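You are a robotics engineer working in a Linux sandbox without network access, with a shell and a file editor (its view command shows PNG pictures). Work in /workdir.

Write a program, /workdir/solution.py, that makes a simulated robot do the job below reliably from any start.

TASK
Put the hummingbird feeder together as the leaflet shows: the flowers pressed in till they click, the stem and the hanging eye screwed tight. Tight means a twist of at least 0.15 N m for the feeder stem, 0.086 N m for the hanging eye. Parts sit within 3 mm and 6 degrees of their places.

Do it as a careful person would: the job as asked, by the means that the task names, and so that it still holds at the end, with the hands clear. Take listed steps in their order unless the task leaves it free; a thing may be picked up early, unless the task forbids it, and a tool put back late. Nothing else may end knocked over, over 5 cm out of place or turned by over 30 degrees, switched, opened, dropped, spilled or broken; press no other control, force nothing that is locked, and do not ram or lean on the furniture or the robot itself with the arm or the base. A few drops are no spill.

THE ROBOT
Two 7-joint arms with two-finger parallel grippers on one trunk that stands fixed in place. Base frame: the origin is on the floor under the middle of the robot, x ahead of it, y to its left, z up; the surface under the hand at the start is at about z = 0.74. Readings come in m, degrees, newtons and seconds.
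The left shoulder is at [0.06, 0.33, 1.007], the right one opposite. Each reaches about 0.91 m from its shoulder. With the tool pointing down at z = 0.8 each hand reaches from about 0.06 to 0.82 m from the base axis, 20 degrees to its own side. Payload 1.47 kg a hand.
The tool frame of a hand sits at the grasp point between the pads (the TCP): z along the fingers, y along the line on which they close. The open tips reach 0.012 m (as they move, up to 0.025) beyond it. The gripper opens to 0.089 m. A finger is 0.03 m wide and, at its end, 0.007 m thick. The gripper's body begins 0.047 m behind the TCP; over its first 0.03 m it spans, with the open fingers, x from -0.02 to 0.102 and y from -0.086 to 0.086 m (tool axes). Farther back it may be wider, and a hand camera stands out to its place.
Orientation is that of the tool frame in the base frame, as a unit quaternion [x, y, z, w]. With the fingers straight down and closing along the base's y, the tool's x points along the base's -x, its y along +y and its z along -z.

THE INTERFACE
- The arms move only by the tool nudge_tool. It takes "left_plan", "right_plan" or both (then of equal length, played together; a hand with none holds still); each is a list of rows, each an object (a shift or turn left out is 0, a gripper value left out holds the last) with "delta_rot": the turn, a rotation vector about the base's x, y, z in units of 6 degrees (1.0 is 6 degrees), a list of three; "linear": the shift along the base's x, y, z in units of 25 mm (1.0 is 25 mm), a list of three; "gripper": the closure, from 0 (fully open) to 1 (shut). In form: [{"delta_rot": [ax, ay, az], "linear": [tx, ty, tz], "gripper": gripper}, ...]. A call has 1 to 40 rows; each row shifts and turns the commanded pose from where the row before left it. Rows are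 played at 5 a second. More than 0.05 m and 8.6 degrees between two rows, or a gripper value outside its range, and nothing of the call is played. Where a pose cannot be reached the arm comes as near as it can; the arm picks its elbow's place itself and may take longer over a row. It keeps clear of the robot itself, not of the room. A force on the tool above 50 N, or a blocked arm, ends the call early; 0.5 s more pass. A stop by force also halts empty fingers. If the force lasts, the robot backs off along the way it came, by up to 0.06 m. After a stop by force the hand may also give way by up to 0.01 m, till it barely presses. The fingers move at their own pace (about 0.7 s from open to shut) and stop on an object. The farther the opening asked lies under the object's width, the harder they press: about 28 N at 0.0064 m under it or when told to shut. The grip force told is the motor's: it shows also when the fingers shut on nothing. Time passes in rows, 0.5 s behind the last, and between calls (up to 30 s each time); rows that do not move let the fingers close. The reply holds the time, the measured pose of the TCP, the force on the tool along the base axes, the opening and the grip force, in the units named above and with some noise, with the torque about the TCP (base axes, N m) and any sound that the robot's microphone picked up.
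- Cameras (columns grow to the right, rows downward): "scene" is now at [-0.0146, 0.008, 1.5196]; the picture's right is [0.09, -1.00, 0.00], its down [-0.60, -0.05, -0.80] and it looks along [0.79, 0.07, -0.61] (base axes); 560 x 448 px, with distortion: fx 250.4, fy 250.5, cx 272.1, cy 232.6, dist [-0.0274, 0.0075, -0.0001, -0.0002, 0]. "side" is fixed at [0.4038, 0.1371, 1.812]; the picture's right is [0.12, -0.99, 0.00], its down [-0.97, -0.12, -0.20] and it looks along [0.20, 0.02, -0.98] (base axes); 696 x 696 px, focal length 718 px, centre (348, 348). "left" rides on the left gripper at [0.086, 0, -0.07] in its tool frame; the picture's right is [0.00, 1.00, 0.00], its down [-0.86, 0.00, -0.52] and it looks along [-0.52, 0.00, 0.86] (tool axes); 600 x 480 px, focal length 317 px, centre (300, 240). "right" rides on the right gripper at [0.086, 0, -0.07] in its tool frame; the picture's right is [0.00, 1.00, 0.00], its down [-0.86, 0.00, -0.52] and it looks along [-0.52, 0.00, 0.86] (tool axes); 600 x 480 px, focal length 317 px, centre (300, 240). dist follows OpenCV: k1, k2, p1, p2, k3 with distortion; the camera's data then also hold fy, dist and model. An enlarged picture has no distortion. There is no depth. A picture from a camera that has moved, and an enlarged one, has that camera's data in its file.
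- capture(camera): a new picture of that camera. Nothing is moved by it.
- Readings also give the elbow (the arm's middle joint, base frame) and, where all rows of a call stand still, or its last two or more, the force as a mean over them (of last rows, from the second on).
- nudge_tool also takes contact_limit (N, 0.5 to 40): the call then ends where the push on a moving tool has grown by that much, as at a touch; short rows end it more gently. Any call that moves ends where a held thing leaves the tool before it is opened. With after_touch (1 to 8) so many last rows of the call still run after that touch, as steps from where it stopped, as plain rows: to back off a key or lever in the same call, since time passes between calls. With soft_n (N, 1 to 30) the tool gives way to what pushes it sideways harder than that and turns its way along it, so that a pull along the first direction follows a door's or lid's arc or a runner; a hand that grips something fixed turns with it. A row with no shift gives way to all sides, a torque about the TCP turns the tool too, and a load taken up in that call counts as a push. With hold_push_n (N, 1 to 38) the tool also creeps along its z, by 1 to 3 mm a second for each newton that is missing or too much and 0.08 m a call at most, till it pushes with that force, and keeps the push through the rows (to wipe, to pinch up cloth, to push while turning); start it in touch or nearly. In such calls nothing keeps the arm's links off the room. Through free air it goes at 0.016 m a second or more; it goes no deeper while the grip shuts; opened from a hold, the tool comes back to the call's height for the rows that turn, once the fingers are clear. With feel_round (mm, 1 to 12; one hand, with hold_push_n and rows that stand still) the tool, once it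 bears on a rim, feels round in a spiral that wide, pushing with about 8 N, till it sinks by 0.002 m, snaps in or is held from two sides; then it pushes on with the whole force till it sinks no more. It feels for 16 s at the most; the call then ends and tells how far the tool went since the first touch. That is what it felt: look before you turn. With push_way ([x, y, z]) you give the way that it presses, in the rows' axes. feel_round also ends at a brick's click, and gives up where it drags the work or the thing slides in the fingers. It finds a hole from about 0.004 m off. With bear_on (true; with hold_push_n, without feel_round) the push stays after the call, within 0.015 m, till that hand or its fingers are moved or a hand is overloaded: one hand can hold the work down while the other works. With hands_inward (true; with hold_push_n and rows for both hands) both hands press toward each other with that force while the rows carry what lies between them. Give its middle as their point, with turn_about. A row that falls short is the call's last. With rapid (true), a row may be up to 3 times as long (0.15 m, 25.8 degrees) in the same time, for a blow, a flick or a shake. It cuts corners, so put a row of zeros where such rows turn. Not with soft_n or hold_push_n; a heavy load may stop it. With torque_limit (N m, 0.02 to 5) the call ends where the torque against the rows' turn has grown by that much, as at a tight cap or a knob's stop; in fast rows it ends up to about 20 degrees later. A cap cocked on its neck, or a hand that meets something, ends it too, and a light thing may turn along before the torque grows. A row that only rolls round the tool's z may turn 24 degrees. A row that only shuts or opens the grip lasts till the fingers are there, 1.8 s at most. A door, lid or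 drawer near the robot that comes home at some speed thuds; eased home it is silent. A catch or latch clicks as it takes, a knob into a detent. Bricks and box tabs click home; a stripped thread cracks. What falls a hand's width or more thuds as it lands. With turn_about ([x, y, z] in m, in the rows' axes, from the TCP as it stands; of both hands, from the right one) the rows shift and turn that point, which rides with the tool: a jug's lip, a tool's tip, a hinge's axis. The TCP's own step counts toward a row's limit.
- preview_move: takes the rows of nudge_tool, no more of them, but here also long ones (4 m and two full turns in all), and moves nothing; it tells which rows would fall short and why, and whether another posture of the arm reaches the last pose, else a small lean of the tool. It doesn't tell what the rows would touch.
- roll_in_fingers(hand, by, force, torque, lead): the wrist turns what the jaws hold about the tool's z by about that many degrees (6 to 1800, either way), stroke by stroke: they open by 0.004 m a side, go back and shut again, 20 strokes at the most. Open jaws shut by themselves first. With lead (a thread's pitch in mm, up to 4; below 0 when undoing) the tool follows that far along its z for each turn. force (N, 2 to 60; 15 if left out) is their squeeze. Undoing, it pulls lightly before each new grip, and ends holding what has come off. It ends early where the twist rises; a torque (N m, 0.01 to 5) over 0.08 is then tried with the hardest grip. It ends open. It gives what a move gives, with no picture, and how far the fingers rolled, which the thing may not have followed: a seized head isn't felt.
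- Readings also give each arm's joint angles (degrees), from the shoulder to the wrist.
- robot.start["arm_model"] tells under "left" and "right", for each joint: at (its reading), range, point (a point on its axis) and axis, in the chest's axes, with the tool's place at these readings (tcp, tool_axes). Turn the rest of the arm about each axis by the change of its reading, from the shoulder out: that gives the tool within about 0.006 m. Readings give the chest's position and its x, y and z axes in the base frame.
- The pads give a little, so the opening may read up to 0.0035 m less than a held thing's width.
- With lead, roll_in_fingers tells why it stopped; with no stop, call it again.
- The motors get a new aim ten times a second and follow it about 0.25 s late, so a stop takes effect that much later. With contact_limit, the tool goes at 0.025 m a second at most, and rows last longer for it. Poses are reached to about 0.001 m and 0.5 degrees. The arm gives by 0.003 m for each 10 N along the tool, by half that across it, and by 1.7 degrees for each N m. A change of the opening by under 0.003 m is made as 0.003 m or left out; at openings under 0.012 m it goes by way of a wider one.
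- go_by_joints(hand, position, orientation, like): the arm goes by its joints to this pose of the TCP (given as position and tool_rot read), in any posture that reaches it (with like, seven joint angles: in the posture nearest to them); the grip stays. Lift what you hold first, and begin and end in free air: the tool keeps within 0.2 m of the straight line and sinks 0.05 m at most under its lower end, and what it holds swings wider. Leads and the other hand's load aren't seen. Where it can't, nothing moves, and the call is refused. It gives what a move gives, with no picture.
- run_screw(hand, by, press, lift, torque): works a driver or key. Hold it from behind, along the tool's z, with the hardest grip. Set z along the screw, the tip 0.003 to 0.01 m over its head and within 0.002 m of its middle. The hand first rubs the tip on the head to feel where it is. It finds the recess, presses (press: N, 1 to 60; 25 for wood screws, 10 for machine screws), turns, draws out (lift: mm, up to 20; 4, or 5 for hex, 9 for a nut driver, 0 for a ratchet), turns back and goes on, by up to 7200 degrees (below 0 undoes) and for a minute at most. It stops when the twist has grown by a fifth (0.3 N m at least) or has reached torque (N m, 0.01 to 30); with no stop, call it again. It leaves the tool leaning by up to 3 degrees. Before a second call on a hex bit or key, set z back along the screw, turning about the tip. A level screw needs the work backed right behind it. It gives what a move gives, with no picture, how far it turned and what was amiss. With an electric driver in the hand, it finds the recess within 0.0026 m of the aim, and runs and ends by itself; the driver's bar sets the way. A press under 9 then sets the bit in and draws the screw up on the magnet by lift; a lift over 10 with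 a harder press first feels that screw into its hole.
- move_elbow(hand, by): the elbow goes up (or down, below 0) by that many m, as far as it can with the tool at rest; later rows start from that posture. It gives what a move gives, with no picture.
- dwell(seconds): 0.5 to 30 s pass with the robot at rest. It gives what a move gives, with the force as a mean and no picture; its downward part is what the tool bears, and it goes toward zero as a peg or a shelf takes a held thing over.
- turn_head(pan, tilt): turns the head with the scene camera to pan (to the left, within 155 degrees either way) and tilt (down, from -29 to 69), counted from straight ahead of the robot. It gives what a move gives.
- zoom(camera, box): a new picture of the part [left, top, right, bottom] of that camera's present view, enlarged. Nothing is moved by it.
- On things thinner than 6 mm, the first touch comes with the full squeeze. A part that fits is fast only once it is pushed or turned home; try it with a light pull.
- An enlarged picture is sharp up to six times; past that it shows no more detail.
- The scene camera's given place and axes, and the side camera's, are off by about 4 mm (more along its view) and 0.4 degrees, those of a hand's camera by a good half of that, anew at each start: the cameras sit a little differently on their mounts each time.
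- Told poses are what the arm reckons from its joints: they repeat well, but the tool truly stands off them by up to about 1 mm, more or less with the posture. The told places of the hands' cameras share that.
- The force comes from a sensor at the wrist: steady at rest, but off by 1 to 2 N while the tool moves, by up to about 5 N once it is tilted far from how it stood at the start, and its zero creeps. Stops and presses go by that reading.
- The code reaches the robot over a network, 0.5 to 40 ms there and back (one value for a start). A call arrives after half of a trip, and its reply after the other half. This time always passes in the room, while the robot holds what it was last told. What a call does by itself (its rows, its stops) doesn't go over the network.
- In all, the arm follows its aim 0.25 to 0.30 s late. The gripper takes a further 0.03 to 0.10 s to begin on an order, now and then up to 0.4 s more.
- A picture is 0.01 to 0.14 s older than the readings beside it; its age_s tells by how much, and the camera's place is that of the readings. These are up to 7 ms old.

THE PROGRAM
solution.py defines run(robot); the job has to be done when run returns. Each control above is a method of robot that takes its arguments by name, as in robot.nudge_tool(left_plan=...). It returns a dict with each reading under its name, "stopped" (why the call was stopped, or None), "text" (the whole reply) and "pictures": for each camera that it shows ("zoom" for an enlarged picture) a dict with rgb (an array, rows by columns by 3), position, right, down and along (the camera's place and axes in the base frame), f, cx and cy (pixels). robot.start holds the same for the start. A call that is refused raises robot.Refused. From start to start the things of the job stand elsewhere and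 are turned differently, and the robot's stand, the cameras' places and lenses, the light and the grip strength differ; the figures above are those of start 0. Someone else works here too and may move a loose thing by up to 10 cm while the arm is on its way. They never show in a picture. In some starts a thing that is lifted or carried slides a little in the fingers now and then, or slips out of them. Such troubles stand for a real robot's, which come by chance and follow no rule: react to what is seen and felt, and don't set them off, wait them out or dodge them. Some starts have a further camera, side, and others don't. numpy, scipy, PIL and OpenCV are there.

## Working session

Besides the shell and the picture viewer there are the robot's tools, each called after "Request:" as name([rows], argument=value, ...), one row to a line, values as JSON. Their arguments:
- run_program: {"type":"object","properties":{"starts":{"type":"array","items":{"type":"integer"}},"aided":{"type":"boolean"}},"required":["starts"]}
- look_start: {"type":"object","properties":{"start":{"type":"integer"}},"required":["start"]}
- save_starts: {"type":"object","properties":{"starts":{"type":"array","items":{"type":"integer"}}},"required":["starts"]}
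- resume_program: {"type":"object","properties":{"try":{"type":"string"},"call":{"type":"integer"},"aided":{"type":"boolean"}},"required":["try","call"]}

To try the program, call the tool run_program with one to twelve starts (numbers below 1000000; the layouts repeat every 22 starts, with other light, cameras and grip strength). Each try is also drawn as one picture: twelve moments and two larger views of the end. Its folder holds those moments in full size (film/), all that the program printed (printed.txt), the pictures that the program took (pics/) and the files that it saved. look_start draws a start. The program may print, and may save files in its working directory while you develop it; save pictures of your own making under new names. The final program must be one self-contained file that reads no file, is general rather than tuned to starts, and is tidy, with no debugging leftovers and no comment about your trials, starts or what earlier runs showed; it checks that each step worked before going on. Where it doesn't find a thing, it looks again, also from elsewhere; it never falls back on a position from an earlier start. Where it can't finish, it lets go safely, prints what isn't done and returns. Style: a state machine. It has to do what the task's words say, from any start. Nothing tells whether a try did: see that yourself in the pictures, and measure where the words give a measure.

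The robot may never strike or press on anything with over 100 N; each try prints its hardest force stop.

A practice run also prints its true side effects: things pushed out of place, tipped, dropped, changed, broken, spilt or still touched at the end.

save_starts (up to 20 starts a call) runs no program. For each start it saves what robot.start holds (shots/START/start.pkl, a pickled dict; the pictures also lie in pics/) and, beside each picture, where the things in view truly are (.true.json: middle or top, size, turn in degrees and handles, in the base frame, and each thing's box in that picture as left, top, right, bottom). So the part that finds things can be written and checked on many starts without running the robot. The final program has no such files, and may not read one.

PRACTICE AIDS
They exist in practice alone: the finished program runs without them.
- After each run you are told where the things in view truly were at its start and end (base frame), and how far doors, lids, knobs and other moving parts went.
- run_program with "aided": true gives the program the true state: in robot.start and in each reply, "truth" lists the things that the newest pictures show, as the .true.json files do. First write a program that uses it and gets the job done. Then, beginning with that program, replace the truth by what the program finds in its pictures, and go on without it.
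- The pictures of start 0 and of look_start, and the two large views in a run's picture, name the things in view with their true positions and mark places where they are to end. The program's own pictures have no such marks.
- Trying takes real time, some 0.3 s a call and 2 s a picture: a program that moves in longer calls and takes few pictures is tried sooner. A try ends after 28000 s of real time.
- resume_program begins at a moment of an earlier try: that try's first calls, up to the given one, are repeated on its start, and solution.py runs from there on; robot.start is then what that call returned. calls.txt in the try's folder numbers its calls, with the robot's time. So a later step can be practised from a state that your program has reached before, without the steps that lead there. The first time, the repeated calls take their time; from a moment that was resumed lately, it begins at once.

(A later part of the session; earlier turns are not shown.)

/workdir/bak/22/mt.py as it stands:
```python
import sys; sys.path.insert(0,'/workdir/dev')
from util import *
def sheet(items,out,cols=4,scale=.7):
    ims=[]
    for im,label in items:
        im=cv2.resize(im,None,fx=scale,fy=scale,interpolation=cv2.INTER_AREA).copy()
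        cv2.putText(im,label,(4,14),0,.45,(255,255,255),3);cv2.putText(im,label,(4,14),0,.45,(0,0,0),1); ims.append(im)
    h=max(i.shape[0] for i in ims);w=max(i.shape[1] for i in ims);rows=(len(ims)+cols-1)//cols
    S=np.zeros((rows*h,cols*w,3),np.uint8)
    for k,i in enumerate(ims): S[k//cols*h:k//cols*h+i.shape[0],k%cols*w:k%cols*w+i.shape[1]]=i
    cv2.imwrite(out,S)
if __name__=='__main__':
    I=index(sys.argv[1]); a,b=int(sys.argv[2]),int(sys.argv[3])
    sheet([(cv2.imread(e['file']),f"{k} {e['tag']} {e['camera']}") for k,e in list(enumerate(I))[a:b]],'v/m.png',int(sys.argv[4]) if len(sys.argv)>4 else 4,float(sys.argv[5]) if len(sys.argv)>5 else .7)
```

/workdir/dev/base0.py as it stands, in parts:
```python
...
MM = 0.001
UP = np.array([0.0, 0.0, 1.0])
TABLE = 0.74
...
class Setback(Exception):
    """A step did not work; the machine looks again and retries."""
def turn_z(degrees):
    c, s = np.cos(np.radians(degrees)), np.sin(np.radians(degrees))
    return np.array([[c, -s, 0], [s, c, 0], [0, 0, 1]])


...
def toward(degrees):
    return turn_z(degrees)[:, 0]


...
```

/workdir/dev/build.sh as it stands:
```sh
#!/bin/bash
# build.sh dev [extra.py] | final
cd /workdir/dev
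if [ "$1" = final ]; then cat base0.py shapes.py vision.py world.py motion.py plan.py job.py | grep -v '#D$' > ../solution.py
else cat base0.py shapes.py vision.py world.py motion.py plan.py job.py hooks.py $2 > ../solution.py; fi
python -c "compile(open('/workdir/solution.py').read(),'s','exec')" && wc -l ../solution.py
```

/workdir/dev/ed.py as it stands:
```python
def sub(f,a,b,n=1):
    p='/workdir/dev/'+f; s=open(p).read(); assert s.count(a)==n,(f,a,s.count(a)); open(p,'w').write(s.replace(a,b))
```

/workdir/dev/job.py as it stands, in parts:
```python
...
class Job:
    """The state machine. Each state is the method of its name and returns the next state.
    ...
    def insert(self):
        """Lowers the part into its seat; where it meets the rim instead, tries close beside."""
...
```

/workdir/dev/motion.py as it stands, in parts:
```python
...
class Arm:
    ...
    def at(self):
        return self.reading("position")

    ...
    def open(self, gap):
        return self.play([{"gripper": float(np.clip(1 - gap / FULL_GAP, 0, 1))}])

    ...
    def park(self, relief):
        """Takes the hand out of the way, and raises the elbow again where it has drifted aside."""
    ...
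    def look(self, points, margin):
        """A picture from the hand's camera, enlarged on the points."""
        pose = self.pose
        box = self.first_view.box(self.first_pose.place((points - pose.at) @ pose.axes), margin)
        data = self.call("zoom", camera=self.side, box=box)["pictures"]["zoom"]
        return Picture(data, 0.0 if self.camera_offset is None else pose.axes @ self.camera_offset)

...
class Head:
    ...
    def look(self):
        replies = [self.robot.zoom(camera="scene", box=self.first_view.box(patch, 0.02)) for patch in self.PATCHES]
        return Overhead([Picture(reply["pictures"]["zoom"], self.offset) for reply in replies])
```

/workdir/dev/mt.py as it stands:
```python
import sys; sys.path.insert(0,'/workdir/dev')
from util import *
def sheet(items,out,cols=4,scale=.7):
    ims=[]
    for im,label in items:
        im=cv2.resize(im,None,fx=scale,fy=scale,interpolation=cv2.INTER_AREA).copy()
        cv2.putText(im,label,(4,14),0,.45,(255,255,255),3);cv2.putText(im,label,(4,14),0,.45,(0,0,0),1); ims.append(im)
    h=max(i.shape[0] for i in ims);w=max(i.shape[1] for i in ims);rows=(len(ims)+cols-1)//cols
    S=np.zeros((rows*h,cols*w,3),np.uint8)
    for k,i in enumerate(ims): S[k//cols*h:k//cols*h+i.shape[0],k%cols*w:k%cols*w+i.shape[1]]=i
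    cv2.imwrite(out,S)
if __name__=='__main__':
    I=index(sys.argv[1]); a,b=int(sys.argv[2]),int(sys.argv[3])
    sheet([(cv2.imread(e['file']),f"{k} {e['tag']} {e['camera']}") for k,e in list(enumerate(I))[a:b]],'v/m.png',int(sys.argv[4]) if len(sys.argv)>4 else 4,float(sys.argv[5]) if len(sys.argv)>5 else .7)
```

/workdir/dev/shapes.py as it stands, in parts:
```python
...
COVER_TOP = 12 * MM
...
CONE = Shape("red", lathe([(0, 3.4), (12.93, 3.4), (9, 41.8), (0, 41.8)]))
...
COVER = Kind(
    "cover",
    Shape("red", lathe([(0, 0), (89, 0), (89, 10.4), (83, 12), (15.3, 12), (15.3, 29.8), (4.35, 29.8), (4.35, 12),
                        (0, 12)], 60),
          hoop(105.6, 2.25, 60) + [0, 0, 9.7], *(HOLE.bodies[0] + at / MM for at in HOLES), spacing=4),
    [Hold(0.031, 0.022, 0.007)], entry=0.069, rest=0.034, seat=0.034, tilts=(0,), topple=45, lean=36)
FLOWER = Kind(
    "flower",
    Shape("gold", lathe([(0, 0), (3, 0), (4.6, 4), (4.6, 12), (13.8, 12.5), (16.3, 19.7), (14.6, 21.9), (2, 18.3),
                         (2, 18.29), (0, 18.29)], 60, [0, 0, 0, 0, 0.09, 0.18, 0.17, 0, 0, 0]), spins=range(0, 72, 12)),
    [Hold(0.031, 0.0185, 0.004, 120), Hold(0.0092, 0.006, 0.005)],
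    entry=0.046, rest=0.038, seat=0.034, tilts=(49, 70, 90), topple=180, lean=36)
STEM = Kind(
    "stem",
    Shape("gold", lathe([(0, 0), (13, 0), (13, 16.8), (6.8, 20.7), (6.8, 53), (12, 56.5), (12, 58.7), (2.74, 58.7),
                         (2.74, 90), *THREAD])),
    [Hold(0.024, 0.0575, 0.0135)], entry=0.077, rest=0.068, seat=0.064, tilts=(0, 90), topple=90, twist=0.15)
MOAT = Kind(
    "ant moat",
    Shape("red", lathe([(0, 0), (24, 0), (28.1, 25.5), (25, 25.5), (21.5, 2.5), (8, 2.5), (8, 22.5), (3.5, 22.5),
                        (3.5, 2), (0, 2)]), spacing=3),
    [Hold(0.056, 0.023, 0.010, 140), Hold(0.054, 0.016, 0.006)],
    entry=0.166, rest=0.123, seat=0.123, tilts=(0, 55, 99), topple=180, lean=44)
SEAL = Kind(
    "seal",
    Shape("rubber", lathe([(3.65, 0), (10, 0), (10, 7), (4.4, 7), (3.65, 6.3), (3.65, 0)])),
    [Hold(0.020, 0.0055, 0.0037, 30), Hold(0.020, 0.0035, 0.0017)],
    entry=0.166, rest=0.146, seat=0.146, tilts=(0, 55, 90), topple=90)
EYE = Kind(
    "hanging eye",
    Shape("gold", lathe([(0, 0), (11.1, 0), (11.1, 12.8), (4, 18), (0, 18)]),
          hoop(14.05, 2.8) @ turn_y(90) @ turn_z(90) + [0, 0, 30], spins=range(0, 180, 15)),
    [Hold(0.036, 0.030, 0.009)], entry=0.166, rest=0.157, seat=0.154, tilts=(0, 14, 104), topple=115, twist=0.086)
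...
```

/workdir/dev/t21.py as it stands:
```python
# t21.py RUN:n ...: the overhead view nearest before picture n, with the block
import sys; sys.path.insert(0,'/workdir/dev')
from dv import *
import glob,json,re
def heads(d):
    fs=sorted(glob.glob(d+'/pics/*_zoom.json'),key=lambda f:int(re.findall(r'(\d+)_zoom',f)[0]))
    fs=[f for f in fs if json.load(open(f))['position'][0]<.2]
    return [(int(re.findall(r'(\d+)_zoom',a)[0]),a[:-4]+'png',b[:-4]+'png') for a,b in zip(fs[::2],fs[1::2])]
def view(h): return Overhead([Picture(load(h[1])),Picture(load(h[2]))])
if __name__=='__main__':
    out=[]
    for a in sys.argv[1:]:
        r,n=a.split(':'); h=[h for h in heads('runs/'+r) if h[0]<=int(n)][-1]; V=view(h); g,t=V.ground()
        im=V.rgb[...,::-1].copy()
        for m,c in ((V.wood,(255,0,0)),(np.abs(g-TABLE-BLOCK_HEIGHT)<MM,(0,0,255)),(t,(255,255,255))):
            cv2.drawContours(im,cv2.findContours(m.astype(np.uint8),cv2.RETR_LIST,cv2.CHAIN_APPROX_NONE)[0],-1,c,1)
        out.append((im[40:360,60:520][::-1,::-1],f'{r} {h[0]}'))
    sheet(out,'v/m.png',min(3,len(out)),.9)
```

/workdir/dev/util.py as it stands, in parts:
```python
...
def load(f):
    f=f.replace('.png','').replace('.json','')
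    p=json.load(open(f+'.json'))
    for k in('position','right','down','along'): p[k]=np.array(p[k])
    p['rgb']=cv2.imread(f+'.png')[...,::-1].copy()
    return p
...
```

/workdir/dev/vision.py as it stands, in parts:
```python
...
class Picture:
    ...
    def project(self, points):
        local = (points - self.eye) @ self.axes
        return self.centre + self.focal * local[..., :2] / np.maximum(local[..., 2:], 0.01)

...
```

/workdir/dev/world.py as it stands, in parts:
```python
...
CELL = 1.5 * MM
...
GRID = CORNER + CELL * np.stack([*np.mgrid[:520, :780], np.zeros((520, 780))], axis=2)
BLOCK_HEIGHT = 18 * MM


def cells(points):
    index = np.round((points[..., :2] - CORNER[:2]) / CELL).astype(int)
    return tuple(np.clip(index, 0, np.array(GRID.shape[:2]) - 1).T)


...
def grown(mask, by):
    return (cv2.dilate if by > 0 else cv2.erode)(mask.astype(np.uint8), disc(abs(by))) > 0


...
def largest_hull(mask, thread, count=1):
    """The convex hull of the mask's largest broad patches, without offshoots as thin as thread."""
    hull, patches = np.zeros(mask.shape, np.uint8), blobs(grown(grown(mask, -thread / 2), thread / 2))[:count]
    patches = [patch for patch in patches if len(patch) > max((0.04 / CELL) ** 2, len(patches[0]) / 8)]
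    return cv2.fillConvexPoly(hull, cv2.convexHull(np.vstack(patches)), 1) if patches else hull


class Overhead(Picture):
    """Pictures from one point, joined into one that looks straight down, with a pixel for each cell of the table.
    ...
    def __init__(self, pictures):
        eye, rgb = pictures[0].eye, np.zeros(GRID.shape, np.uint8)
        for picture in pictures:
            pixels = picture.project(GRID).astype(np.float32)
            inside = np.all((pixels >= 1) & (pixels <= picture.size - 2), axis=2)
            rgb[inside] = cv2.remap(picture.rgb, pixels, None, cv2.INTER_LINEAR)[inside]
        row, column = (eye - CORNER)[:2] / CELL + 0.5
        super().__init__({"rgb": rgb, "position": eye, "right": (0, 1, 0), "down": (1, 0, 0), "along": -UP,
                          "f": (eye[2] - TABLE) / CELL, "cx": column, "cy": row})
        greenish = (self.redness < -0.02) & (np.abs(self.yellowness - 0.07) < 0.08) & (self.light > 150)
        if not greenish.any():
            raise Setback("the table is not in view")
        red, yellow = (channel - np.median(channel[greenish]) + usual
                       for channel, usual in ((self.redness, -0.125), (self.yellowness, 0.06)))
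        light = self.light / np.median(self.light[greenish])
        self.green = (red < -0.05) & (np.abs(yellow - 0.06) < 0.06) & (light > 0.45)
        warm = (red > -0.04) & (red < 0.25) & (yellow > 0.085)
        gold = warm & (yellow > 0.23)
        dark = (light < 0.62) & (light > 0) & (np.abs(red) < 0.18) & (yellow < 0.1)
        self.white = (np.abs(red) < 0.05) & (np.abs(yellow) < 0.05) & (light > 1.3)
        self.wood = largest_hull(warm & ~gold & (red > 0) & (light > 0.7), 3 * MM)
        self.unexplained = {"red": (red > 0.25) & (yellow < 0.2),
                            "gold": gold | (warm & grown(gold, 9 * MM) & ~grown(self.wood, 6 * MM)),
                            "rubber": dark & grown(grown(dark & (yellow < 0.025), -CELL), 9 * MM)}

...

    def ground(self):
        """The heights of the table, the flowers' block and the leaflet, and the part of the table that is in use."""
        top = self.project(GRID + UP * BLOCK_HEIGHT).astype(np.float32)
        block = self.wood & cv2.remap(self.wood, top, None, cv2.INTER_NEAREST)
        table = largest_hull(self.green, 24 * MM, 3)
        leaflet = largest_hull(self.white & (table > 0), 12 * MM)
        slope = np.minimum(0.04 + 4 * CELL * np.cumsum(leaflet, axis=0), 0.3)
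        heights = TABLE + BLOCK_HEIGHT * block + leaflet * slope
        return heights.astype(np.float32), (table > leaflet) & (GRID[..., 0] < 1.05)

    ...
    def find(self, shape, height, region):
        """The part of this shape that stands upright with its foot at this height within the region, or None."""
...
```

```bash
cd /workdir && cat > dev/t22.py <<'E'
# colours of the block and others in the start pictures
import sys; sys.path.insert(0,'/workdir/dev')
from dv import *
import glob,json,os
def truth(s):
    T=json.load(open(f'shots/{s}/pics/000_scene.true.json')); return T if isinstance(T,list) else T.get('things',T)
if __name__=='__main__':
    rows=[];ims=[]
    for s in sorted(int(os.path.basename(d)) for d in glob.glob('shots/*')):
        P=Picture(load(f'shots/{s}/pics/000_scene.png')); V=Overhead([P]); T=truth(s)
        b=[t for t in T if 'block' in t['name']]
        if not b: continue
        b=b[0]; R=turn_z(b['turn_deg'] if 'turn_deg' in b else b['turn']); c=np.array(b['centre'])
        if not rows: print(b)
        pts=np.array([c+R@[x,y,0] for x in(-.032,.032) for y in(-.03,0,.03)]+[c+R@[x,0,0] for x in(-.064,0,.064)]); pts[:,2]=.758
        u=V.project(pts).round().astype(int); at=lambda m:np.median(m[u[:,1],u[:,0]],axis=0)
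        g=(V.redness<-.02)&(np.abs(V.yellowness-.07)<.08)&(V.light>150); md=lambda m:np.median(m[g])
        rows.append([s,md(V.redness),md(V.yellowness),md(V.light),at(V.redness)-md(V.redness)-.125,at(V.yellowness)-md(V.yellowness)+.06,at(V.light)/md(V.light),at(V.redness),at(V.yellowness),*at(V.rgb)])
        ims.append((V.rgb[40:330,100:620][::-1,::-1,::-1],str(s)))
    A=np.array(rows); np.set_printoptions(precision=3,suppress=True,linewidth=200); print(len(A)); print(np.percentile(A[:,1:],[0,5,25,50,75,95,100],axis=0))
    print(A[np.isin(A[:,0],(104,109))])
    o=np.argsort(A[:,5]); o2=np.argsort(A[:,3]); o3=np.argsort(A[:,1]); o4=np.argsort(A[:,2])
    sheet([ims[k] for k in [*o[:4],*o2[:2],*o2[-2:],*o3[:2],*o3[-2:],*o4[:2],*o4[-2:]]],'v/m.png',4,.55)
E
python dev/t22.py
```

```text
Traceback (most recent call last):
  File "/workdir/dev/t22.py", line 13, in <module>
    b=b[0]; R=turn_z(b['turn_deg'] if 'turn_deg' in b else b['turn']); c=np.array(b['centre'])
                                                           ~^^^^^^^^
KeyError: 'turn'
```

View /workdir/v/m.png

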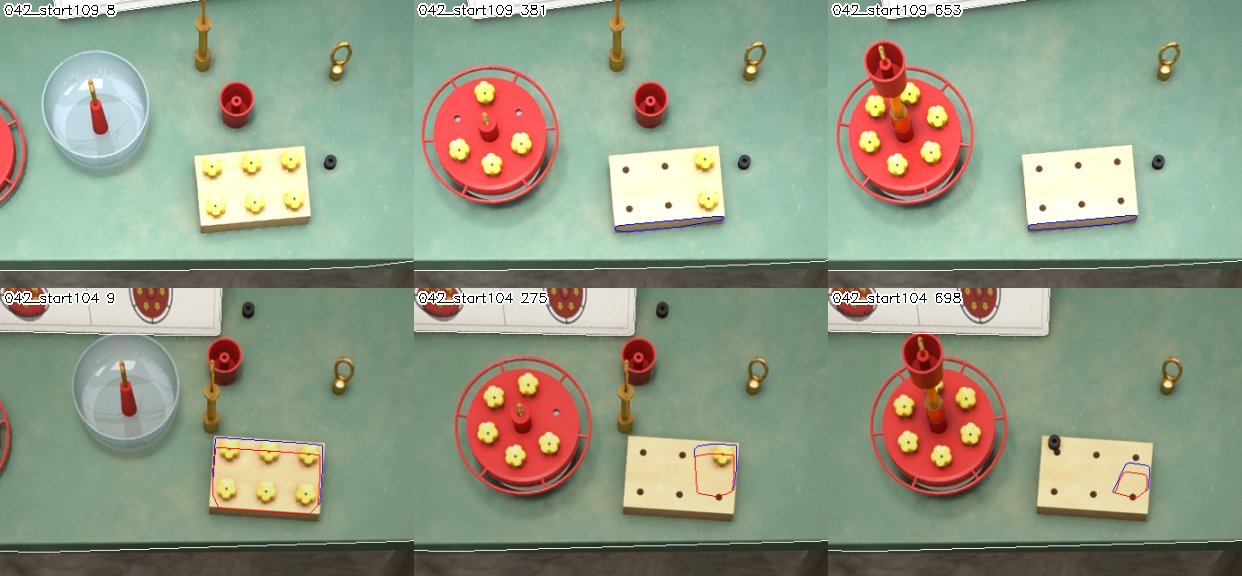

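```bash
cd /workdir && sed -i "s/R=turn_z(b\['turn_deg'\] if 'turn_deg' in b else b\['turn'\])/R=turn_z(next(v for k,v in b.items() if k.startswith(('yaw','turn'))))/" dev/t22.py && python dev/t22.py
```

```text
{'name': 'flower block', 'centre': [0.605, -0.073, 0.749], 'size': [0.18, 0.115, 0.018], 'yaw': -83.0, 'tilt': 0, 'foot_top_z': [0.74, 0.758], 'box': [283, 283, 335, 311]}
82
[[ -0.148   0.017 171.54   -0.006   0.125   1.444   0.      0.109 117.     98.     66.   ]
 [ -0.128   0.034 216.13    0.058   0.148   1.559   0.057   0.133 148.    121.05   84.05 ]
 [ -0.117   0.048 255.469   0.065   0.152   1.635   0.077   0.147 180.    148.5   101.25 ]
 [ -0.106   0.064 285.348   0.068   0.157   1.672   0.089   0.158 201.    166.    117.   ]
 [ -0.097   0.073 310.987   0.071   0.163   1.717   0.098   0.172 219.75  179.75  130.5  ]
 [ -0.084   0.089 369.58    0.074   0.168   1.85    0.108   0.187 250.85  213.7   154.95 ]
 [ -0.069   0.105 458.048   0.079   0.173   1.897   0.117   0.202 255.    254.    192.   ]]
[[104.     -0.089   0.083 263.246   0.062   0.157   1.868   0.098   0.18  210.    172.    111.   ]
 [109.     -0.109   0.056 350.443   0.063   0.151   1.778   0.079   0.147 254.    215.    156.   ]]
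```

```bash
cd /workdir && cat > dev/t23.py <<'E'
import sys; sys.path.insert(0,'/workdir/dev')
from t21 import *
from t22 import truth
import os
lay={}
for s in range(200,222):
    b=[t for t in truth(s) if 'block' in t['name']]
    if b: lay[s%22]=b[0]
def block_of(d): return lay.get(int(d.split('start')[1])%22)
if __name__=='__main__':
  np.set_printoptions(precision=2,suppress=True,linewidth=200); seen=set(); rows=[]
  for d in sorted(glob.glob('runs/04[02]*')+glob.glob('runs/03[6-9]*')):
    s=int(d.split('start')[1]); H=heads(d); b=block_of(d)
    if s in seen or len(H)<5 or not b: continue
    seen.add(s); V=view(H[-2]); R=turn_z(b['yaw']); c=np.array(b['centre'])
    pts=np.array([c+R@[x,y,0] for x in(-.032,.032) for y in(-.03,0,.03)]+[c+R@[x,0,0] for x in(-.064,0,.064)]); pts[:,2]=.758
    u=V.project(pts).round().astype(int); at=lambda m:np.median(m[u[:,1],u[:,0]],axis=0)
    g=(V.redness<-.02)&(np.abs(V.yellowness-.07)<.08)&(V.light>150); md=lambda m:np.median(m[g])
    w=V.white&(GRID[...,0]>.9)
    print(s,np.array([md(V.redness),md(V.yellowness),md(V.light)]),np.array([at(V.redness)-md(V.redness)-.125,at(V.yellowness)-md(V.yellowness)+.06,at(V.light)/md(V.light)]),at(V.rgb).astype(int),'leaf',np.median(V.rgb[w],axis=0).astype(int))
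E
python dev/t23.py
```

```text
47 [ -0.12   0.06 330.13] [0.07 0.14 1.67] [221 188 140] leaf [197 199 193]
49 [ -0.12   0.06 259.61] [0.07 0.15 1.72] [182 153 112] leaf [156 158 155]
22 [ -0.12   0.05 365.06] [0.07 0.14 1.72] [247 217 164] leaf [225 230 231]
23 [ -0.1    0.06 409.95] [0.02 0.12 1.61] [254 230 173] leaf [246 240 234]
28 [ -0.12   0.05 340.29] [0.07 0.14 1.68] [232 197 146] leaf [206 210 209]
30 [ -0.14   0.05 355.8 ] [0.06 0.14 1.68] [231 208 156] leaf [209 218 219]
32 [ -0.11   0.06 341.03] [0.05 0.14 1.77] [237 210 155] leaf [198 201 196]
33 [ -0.14   0.05 361.93] [0.04 0.13 1.76] [238 227 174] leaf [194 210 210]
35 [ -0.09   0.08 320.64] [0.05 0.13 1.87] [243 205 149] leaf [198 189 178]
36 [ -0.11   0.05 324.34] [0.07 0.14 1.67] [221 184 136] leaf [197 195 192]
54 [ -0.12   0.07 296.44] [0.07 0.14 1.77] [213 183 129] leaf [184 188 180]
55 [ -0.1    0.03 351.89] [0.03 0.12 1.8 ] [242 217 175] leaf [200 198 206]
100 [ -0.08   0.07 299.16] [0.07 0.15 1.75] [223 176 124] leaf [193 181 169]
101 [ -0.1    0.08 294.49] [0.07 0.14 1.77] [220 179 126] leaf [194 187 176]
102 [ -0.11   0.06 288.7 ] [0.07 0.14 1.71] [202 167 123] leaf [179 175 172]
103 [ -0.13   0.04 385.18] [0.05 0.14 1.66] [244 223 172] leaf [225 237 242]
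104 [ -0.09   0.08 360.06] [-0.01  0.1   1.73] [235 220 170] leaf [228 224 214]
105 [ -0.09   0.09 305.02] [0.06 0.14 1.84] [237 194 132] leaf [190 184 169]
106 [ -0.1    0.09 350.61] [0.05 0.13 1.68] [242 203 143] leaf [222 217 204]
107 [ -0.13   0.04 430.09] [0.03 0.13 1.61] [255 245 191] leaf [243 252 254]
108 [ -0.12   0.06 385.75] [0.04 0.13 1.64] [244 222 168] leaf [232 237 233]
109 [ -0.11   0.05 445.74] [-0.01  0.07  1.64] [254 255 224] leaf [251 253 247]
110 [ -0.09   0.07 382.61] [0.   0.1  1.74] [251 232 182] leaf [234 228 220]
```

```bash
cd /workdir && cat > /tmp/a.py <<'E'
import sys; sys.path.insert(0,'/workdir/dev')
from t21 import *
for d in ['042_start109','042_start104','042_start102','042_start107']:
    fs=sorted(glob.glob(f'runs/{d}/pics/*_scene.png')); H=heads('runs/'+d); o=[]
    for P in [load(f) for f in fs[:3]]+[load(H[k][j]) for k in (0,len(H)//2) for j in (1,2)]:
        P=Picture(P); u=P.project(np.array([[x,y,.74] for x in (.5,.52) for y in (.12,.14,.16)])).round().astype(int); o.append(int(np.median(P.light[u[:,1],u[:,0]])))
    print(d,len(fs),o, int(load(H[0][1])['rgb'].mean()),int(load(H[0][2])['rgb'].mean()),int(load(fs[-1])['rgb'].mean()))
print(load(H[0][1])['f'],load(H[0][1])['rgb'].shape)
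E
python /tmp/a.py
```

```text
042_start109 2 [419, 414, 592, 591, 585, 583] 152 140 131
042_start104 2 [299, 314, 434, 435, 425, 426] 125 116 104
042_start102 2 [237, 240, 303, 307, 289, 288] 98 96 103
042_start107 2 [318, 317, 461, 463, 434, 433] 144 143 139
839.4 (445, 560, 3)
```

```bash
cd /workdir && cat > dev/e8.py <<'E'

def experiment(r):
    j=Job(r); j.park()
    for pan,tilt in ((8,48),(8,38),(8,30),(8,22),(8,60),(-15,30),(30,30)):
        r.turn_head(pan=pan,tilt=tilt); j.head.first_view=Picture(r.capture(camera='scene')['pictures']['scene']); o=[]
        for k in range(2):
            V=j.head.look(); g=(V.redness<-.02)&(np.abs(V.yellowness-.07)<.08)&(V.light>150); o.append(int(np.median(V.light[g]))); r.dwell(seconds=3)
        print('AE',pan,tilt,o,int(j.head.first_view.rgb.mean()),int((V.light==0).sum()))
E
dev/build.sh dev e8.py
```

```text
1818 ../solution.py
```

Request:
run_program(starts=[109], aided=true)

```text
start 109: the program ran to its end; ended at 75 s after 61 calls; force stops 0; side effects: none; picture: runs/046_start109/film.png
truly, at the start (base frame, m): feeder basin middle [0.708, 0.176, 0.778], turned -93.0 degrees; feeder cover middle [0.665, 0.406, 0.755], turned -93.0 degrees; ant moat middle [0.732, -0.049, 0.753], turned -77.0 degrees; moat seal middle [0.648, -0.206, 0.744], turned -57.0 degrees; feeder flower middle [0.56, -0.014, 0.757], turned -85.0 degrees; feeder flower middle [0.566, -0.078, 0.757], turned -85.0 degrees; feeder flower middle [0.571, -0.142, 0.757], turned -85.0 degrees; feeder flower middle [0.624, -0.009, 0.757], turned -85.0 degrees; feeder flower middle [0.63, -0.072, 0.757], turned -85.0 degrees; feeder flower middle [0.635, -0.136, 0.757], turned -85.0 degrees; feeder stem middle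 [0.815, 0.005, 0.791], turned -70.0 degrees; hanging eye middle [0.797, -0.216, 0.764], turned -89.0 degrees; flower block middle [0.598, -0.075, 0.749], turned -85.0 degrees
truly, at the end (base frame, m): feeder basin middle [0.708, 0.176, 0.778], turned -93.0 degrees; feeder cover middle [0.665, 0.406, 0.755], turned -93.0 degrees; ant moat middle [0.732, -0.049, 0.753], turned -77.0 degrees; moat seal middle [0.648, -0.206, 0.744], turned -57.0 degrees; feeder flower middle [0.56, -0.014, 0.757], turned -85.0 degrees; feeder flower middle [0.566, -0.078, 0.757], turned -85.0 degrees; feeder flower middle [0.571, -0.142, 0.757], turned -85.0 degrees; feeder flower middle [0.624, -0.009, 0.757], turned -85.0 degrees; feeder flower middle [0.63, -0.072, 0.757], turned -85.0 degrees; feeder flower middle [0.635, -0.136, 0.757], turned -85.0 degrees; feeder stem middle [0.815, 0.005, 0.791], turned -70.0 degrees; hanging eye middle [0.797, -0.216, 0.764], turned -89.0 degrees
```

```bash
cd /workdir && grep -v '^ *$' runs/043_start109/printed.txt | cut -c1-200
```

```text
grep: runs/043_start109/printed.txt: No such file or directory
```

```bash
cd /workdir; ls -d runs/04[2-9]* | cut -c6-8 | uniq -c; grep -v '^ *$' runs/046_start109/printed.txt | cut -c1-200
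```

```text
     11 042
      1 046
AE 8 48 [440, 440] 133 16662
AE 8 38 [441, 441] 147 14272
AE 8 30 [442, 442] 161 14044
AE 8 22 [441, 441] 170 50785
AE 8 60 [440, 440] 132 25963
AE -15 30 [447, 447] 157 63600
AE 30 30 [442, 442] 155 46055
```

```bash
cd /workdir && cat > dev/t24.py <<'E'
# survey under more gain: block error and parts found
import sys; sys.path.insert(0,'/workdir/dev')
from t21 import *
from t22 import truth
from multiprocessing import Pool
lay={s%22:truth(s) for s in range(200,222)}
def gained(f,target):
    p=load(f); top=np.percentile(p['rgb'].max(2),99.9); p['rgb']=np.minimum(p['rgb']*target,max(top,235) if target>1 else 255).astype(np.uint8); return Picture(p)
def vw(h,level):
    V=view(h); g=(V.redness<-.02)&(np.abs(V.yellowness-.07)<.08)&(V.light>150); k=level/np.median(V.light[g]) if level else 1
    return Overhead([gained(h[1],k),gained(h[2],k)])
def stock(V):
    g,t=V.ground(); on=np.abs(g-TABLE-BLOCK_HEIGHT)<MM; o=''; low=1
    o+='b' if V.find(CONE,TABLE,t) else '-'
    for kind,c in ((COVER,'c'),(MOAT,'m'),*[(FLOWER,'f')]*6,(STEM,'s'),(EYE,'e'),(SEAL,'r')):
        p=V.find(kind.shape,*((TABLE+BLOCK_HEIGHT-COVER_TOP,on) if kind is FLOWER else (TABLE,t))); o+=c if p else '-'
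    return o
def one(a):
    d,level=a; s=int(d.split('start')[1]); H=heads(d); b=[t for t in lay[s%22] if 'block' in t['name']]
    loc=(GRID-b[0]['centre'])@turn_z(b[0]['yaw']) if b else None; ious=[]
    try:
        for h in (H[0],H[len(H)//2],H[-1]):
            g,t=vw(h,level).ground(); on=np.abs(g-TABLE-BLOCK_HEIGHT)<MM
            true=(np.abs(loc[...,0])<.09)&(np.abs(loc[...,1])<.0575); ious.append((on&true).sum()/(on|true).sum())
        return s,level,min(ious),stock(vw(H[0],level)),t.sum()*CELL**2
    except Setback as e: return s,level,0,str(e),0
if __name__=='__main__':
    D={int(d.split('start')[1]):d for d in sorted(glob.glob('runs/04[02]*')+sum((glob.glob('runs/'+a+'*') for a in sys.argv[2:]),[])) if len(heads(d))>4}
    for level in map(int,sys.argv[1].split(',')):
        R=Pool(8).map(one,[(d,level) for d in D.values()])
        print(level,'iou',np.percentile([r[2] for r in R],[0,10,50]),'table',np.percentile([r[4] for r in R],[0,50,100]),' '.join(f'{r[0]}:{r[2]:.2f}:{r[3]}' for r in R if r[2]<.7 or '-' in r[3]))
E
nproc; python dev/t24.py 0,520 | cut -c1-900; python - <<'E'
import sys; sys.path.insert(0,'/workdir/dev')
from t22 import *
rows=[]
for s in list(range(200,258))+[104,109,107]:
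    if not os.path.exists(f'shots/{s}'): continue
    P=Picture(load(f'shots/{s}/pics/000_scene.png')); V=Overhead([P]); g=(V.redness<-.02)&(np.abs(V.yellowness-.07)<.08)&(V.light>100)
    hl=[Picture(load(f'shots/{s}/pics/000_{c}.png')) for c in('left','right')]
    rows.append((s,np.percentile(V.light[g],85),np.median(V.redness[g]),np.median(V.yellowness[g]),*[np.percentile(h.light,75) for h in hl]))
A=np.array(rows)
for k,n in enumerate(['light','red','yellow','left','right'],1): o=np.argsort(A[:,k]); print(n,[(int(A[i,0]),round(float(A[i,k]),2 if k in(2,3) else None)) for i in [*o[:4],*o[-5:]]])
print(A[-2:].round(2).tolist())
E
```

```text
2
0 iou [0.   0.46 0.84] table [0.55 0.59 0.61] 32:0.70:bcmffffffser 104:0.08:bcmffffffser 109:0.00:bcm------ser 110:0.46:bcmffffffser
520 iou [0. 0. 0.] table [0.55 0.59 0.61] 22:0.00:bcm------ser 23:0.00:bcm------ser 28:0.00:bcm------ser 30:0.00:bcmf-----ser 32:0.13:bcmff----ser 33:0.00:bcm------ser 35:0.00:bcm------ser 36:0.00:bcm------ser 54:0.00:bcmfff---ser 55:0.00:bcm------ser 100:0.00:bcm------ser 101:0.00:bcm------ser 102:0.00:bcm------ser 103:0.00:bcmfffff-ser 104:0.00:bcm------ser 105:0.00:bcm------ser 106:0.00:bcm------ser 107:0.00:bcmffffffser 108:0.00:bcm------ser 109:0.00:bcm------ser 110:0.00:bcm------ser
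light [(214, 185), (252, 209), (257, 231), (215, 239), (201, 409), (240, 412), (245, 428), (222, 437), (225, 503)]
red [(236, -0.15), (230, -0.14), (240, -0.13), (229, -0.13), (204, -0.09), (253, -0.09), (217, -0.08), (247, -0.08), (223, -0.07)]
yellow [(239, 0.02), (236, 0.02), (246, 0.03), (212, 0.03), (256, 0.08), (242, 0.09), (237, 0.09), (216, 0.09), (223, 0.1)]
left [(231, 314), (210, 336), (254, 351), (219, 359), (202, 467), (224, 468), (229, 493), (247, 503), (253, 541)]
right [(227, 281), (214, 284), (220, 293), (213, 300), (109, 474), (212, 475), (248, 478), (232, 540), (200, 574)]
[[104.0, 305.22, -0.09, 0.08, 422.4, 430.82], [109.0, 389.6, -0.11, 0.06, 465.29, 473.58]]
```

```bash
cd /workdir && python - <<'E'
import sys; sys.path.insert(0,'dev')
from ed import sub
sub('world.py','''BLOCK_HEIGHT = 18 * MM
''','''BLOCK_LENGTH, BLOCK_WIDTH, BLOCK_HEIGHT = 0.18, 0.115, 0.018
''')
sub('world.py','''        self.green = (red < -0.05) & (np.abs(yellow - 0.06) < 0.06) & (light > 0.45)
        warm = (red > -0.04) & (red < 0.25) & (yellow > 0.085)
        gold = warm & (yellow > 0.23)
        dark = (light < 0.62) & (light > 0) & (np.abs(red) < 0.18) & (yellow < 0.1)
        self.white = (np.abs(red) < 0.05) & (np.abs(yellow) < 0.05) & (light > 1.3)
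        self.wood = largest_hull(warm & ~gold & (red > 0) & (light > 0.7), 3 * MM)
        self.unexplained = {"red": (red > 0.25) & (yellow < 0.2),
                            "gold": gold | (warm & grown(gold, 9 * MM) & ~grown(self.wood, 6 * MM)),
''','''        glare = (self.light > 620) & (self.redness > -0.02) & (light > 1.1)
        red = np.where(glare, np.maximum(red, 0.01), red)
        yellow = np.where(glare, self.yellowness, yellow)
        self.green = (red < -0.05) & (np.abs(yellow - 0.06) < 0.06) & (light > 0.45)
        warm = (red > -0.04) & (red < 0.25) & (yellow > 0.085)
        gold = warm & (yellow > 0.23)
        dark = (light < 0.62) & (light > 0) & (np.abs(red) < 0.18) & (yellow < 0.1)
        self.white = (np.abs(red) < 0.05) & (np.abs(yellow) < 0.05) & ((light > 1.3) | glare)
        self.pale = (warm & (light > 0.7)) | glare
        wood = largest_hull(warm & ~gold & (red > 0) & (light > 0.7), 3 * MM)
        self.unexplained = {"red": (red > 0.25) & (yellow < 0.2),
                            "gold": gold | (warm & grown(gold, 9 * MM) & ~grown(wood, 6 * MM)),
''')
sub('world.py','''    def ground(self):
        """The heights of the table, the flowers' block and the leaflet, and the part of the table that is in use."""
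        top = self.project(GRID + UP * BLOCK_HEIGHT).astype(np.float32)
        block = self.wood & cv2.remap(self.wood, top, None, cv2.INTER_NEAREST)
        table = largest_hull(self.green, 24 * MM, 3)
        leaflet = largest_hull(self.white & (table > 0), 12 * MM)
''','''    def block(self):
        """The cells under the flowers' block: the pale oblong of its size, whose colour bright light may wash out."""
        def oblong(offsets, yaw, margin=0.0):
            along, across = np.abs(offsets @ toward(yaw)), np.abs(offsets @ toward(yaw + 90))
            return (along < BLOCK_LENGTH / 2 + margin) & (across < BLOCK_WIDTH / 2 + margin)

        def match(yaw):
            inside, rim = oblong(window, yaw), oblong(window, yaw, 12 * MM) & ~oblong(window, yaw)
            likeness = cv2.filter2D(pale, -1, inside / inside.sum() - rim / rim.sum(), borderType=cv2.BORDER_REPLICATE)
            return likeness.max(), yaw, coarse.reshape(-1, 3)[np.argmax(likeness)]

        coarse = GRID[::2, ::2]
        window = coarse[:85, :85] - coarse[42, 42]
        top = self.project(coarse + UP * BLOCK_HEIGHT).astype(np.float32)
        pale = cv2.remap(self.pale.astype(np.float32), top, None, cv2.INTER_LINEAR)
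        likeness, yaw, middle = max(map(match, range(0, 180, 3)), key=first)
        if likeness < 0.5:
            raise Setback("the flowers' block is not in view")
        return oblong(GRID - middle, yaw, 2 * MM)

    def ground(self):
        """The heights of the table, the flowers' block and the leaflet, and the part of the table that is in use."""
        block, table = self.block(), largest_hull(self.green, 24 * MM, 3)
        leaflet = largest_hull(self.white & (table > 0) & ~grown(block, 24 * MM), 12 * MM)
''')
E
time python dev/t24.py 0,520,600,200 | cut -c1-700
```

```text
0 iou [0.74 0.79 0.87] table [0.55 0.59 0.61] 
520 iou [0.74 0.79 0.86] table [0.55 0.59 0.61] 22:0.80:bcmfffff-ser 30:0.79:bcm------ser 32:0.74:bcmffff--ser 33:0.81:bcmfffff-ser 35:0.86:bcmff----ser 36:0.87:bcmffff--ser 54:0.87:bcmffff--ser 100:0.82:bcmffff--ser 101:0.82:bcmfffff-ser 102:0.87:bcm------ser 103:0.93:bcm------ser 105:0.83:bcmfff---ser 107:0.91:bcmff----ser 108:0.90:bcmfff---ser
600 iou [0.74 0.79 0.86] table [0.55 0.59 0.61] 100:0.82:bcmfffff-ser 106:0.88:bcmffff--ser 109:0.74:bcmfffff-ser
200 iou [0.   0.79 0.87] table [0.   0.58 0.61] 104:0.85:bcmfffff-ser 109:0.00:the flowers' block is not in view
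real	2m16.312s
user	4m0.242s
sys	0m6.125s
```

```bash
cd /workdir && python - <<'E'
import sys; sys.path.insert(0,'dev')
from ed import sub
sub('world.py','''        yellow = np.where(glare, self.yellowness, yellow)
''','')
sub('world.py','''        wood = largest_hull(warm & ~gold & (red > 0) & (light > 0.7), 3 * MM)
''','''        wood = largest_hull(self.pale & warm & ~gold & (red > 0), 3 * MM) | grown(grown(glare & ~gold, -3 * MM), 9 * MM)
''')
sub('world.py','''        if likeness < 0.5:
            raise Setback("the flowers' block is not in view")
        return oblong(GRID - middle, yaw, 2 * MM)
''','''        return oblong(GRID - middle, yaw, 2 * MM) & (likeness > 0.3)
''')
E
time python dev/t24.py 0,470,520,600 | cut -c1-700
```

```text
0 iou [0.74 0.79 0.87] table [0.55 0.59 0.61] 109:0.74:bcmfffff-ser
470 iou [0.74 0.79 0.86] table [0.55 0.59 0.61] 104:0.85:bcm------ser 109:0.74:bcmfff---ser 110:0.91:bcmf-----ser
520 iou [0.74 0.79 0.86] table [0.55 0.59 0.61] 55:0.88:bcmffff--ser 104:0.85:bcm------ser 109:0.74:bcm------ser 110:0.91:bcm------ser
600 iou [0.74 0.79 0.86] table [0.55 0.59 0.61] 23:0.95:bcmff----ser 33:0.81:bcmf-----ser 35:0.86:bcmffff--ser 55:0.88:bcm------ser 100:0.82:bcm------ser 104:0.85:bcm------ser 108:0.90:bcmf-----ser 109:0.74:bcm------ser 110:0.87:bcm------ser
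real	1m56.108s
user	3m36.502s
sys	0m7.480s
```

```bash
cd /workdir && cat > dev/t25.py <<'E'
import sys; sys.path.insert(0,'/workdir/dev')
from t24 import *
out=[]
for a in sys.argv[1:]:
    r,l=a.split(':'); V=vw(heads('runs/'+r)[0],int(l)); c=cells(GRID[V.block()].mean(0)); sl=np.s_[max(c[0]-60,0):c[0]+70,c[1]-80:c[1]+80]
    im=V.rgb[...,::-1].copy(); m=im.copy(); m[V.unexplained['gold']]=(255,0,0)
    y=cv2.applyColorMap(np.clip(V.yellowness*600,0,255).astype(np.uint8),cv2.COLORMAP_JET)
    out.append((np.vstack([x[sl][::-1,::-1] for x in (im,m,y)]),a[4:]))
sheet(out,'v/m.png',len(out),1.3)
E
python dev/t25.py 042_start109:0 042_start104:470 040_start55:600 042_start102:520 042_start102:0
```

```text
(no output)
```

View /workdir/v/m.png

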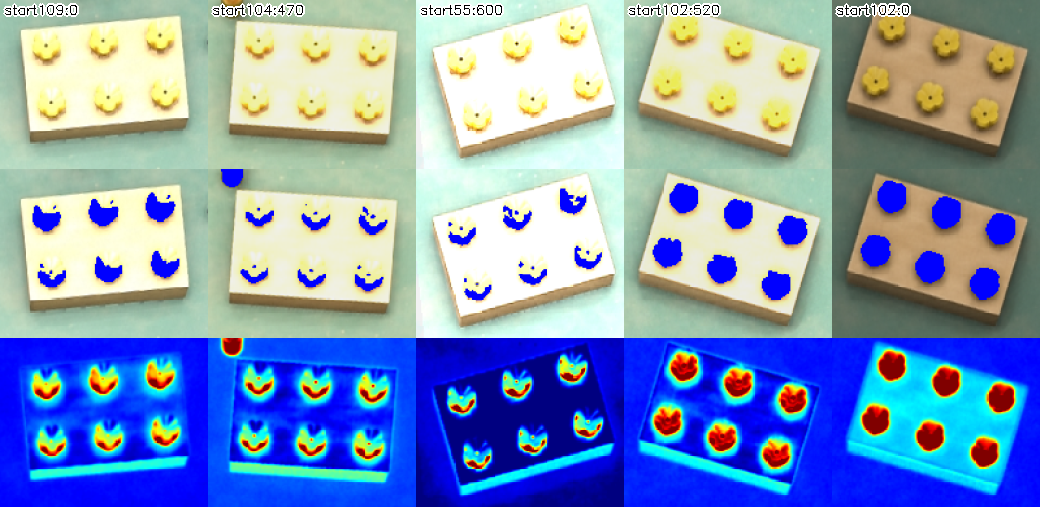

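```bash
cd /workdir && python - <<'E'
import sys; sys.path.insert(0,'dev')
from ed import sub
sub('world.py','''        gold = warm & (yellow > 0.23)
''','''        washed_out = grown(grown(glare & (yellow < 0.11), -3 * MM), 21 * MM)
        gold = warm & (yellow > np.where(washed_out & (light > 1.15), 0.16, 0.23))
''')
sub('world.py','''        wood = largest_hull(self.pale & warm & ~gold & (red > 0), 3 * MM) | grown(grown(glare & ~gold, -3 * MM), 9 * MM)
''','''        wood = largest_hull(self.pale & warm & ~gold & (red > 0), 3 * MM)
''')
sub('world.py','''& ~grown(wood, 6 * MM)),''','''& ~grown(wood, 6 * MM) & ~washed_out),''')
E
python dev/t24.py 0,440,480,520,600 | cut -c1-500
```

```text
0 iou [0.74 0.79 0.87] table [0.55 0.59 0.61] 
440 iou [0.74 0.79 0.86] table [0.55 0.59 0.61] 
480 iou [0.74 0.79 0.86] table [0.55 0.59 0.61] 104:0.85:bcmfff---ser
520 iou [0.74 0.79 0.86] table [0.55 0.59 0.61] 104:0.85:bcm------ser 109:0.74:bcmfffff-ser 110:0.91:bcmffff--ser
600 iou [0.74 0.79 0.86] table [0.55 0.59 0.61] 23:0.95:bcmff----ser 33:0.81:bcmfff---ser 35:0.86:bcmffff--ser 55:0.88:bcmf-----ser 100:0.82:bcm------ser 104:0.85:bcm------ser 108:0.90:bcmf-----ser 109:0.74:bcm------ser 110:0.87:bcm------ser
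```

```bash
cd /workdir && mkdir -p bak/47 && cp dev/{base0,shapes,vision,world,motion,plan,job,hooks}.py bak/47/ && dev/build.sh dev
```

```text
1830 ../solution.py
```

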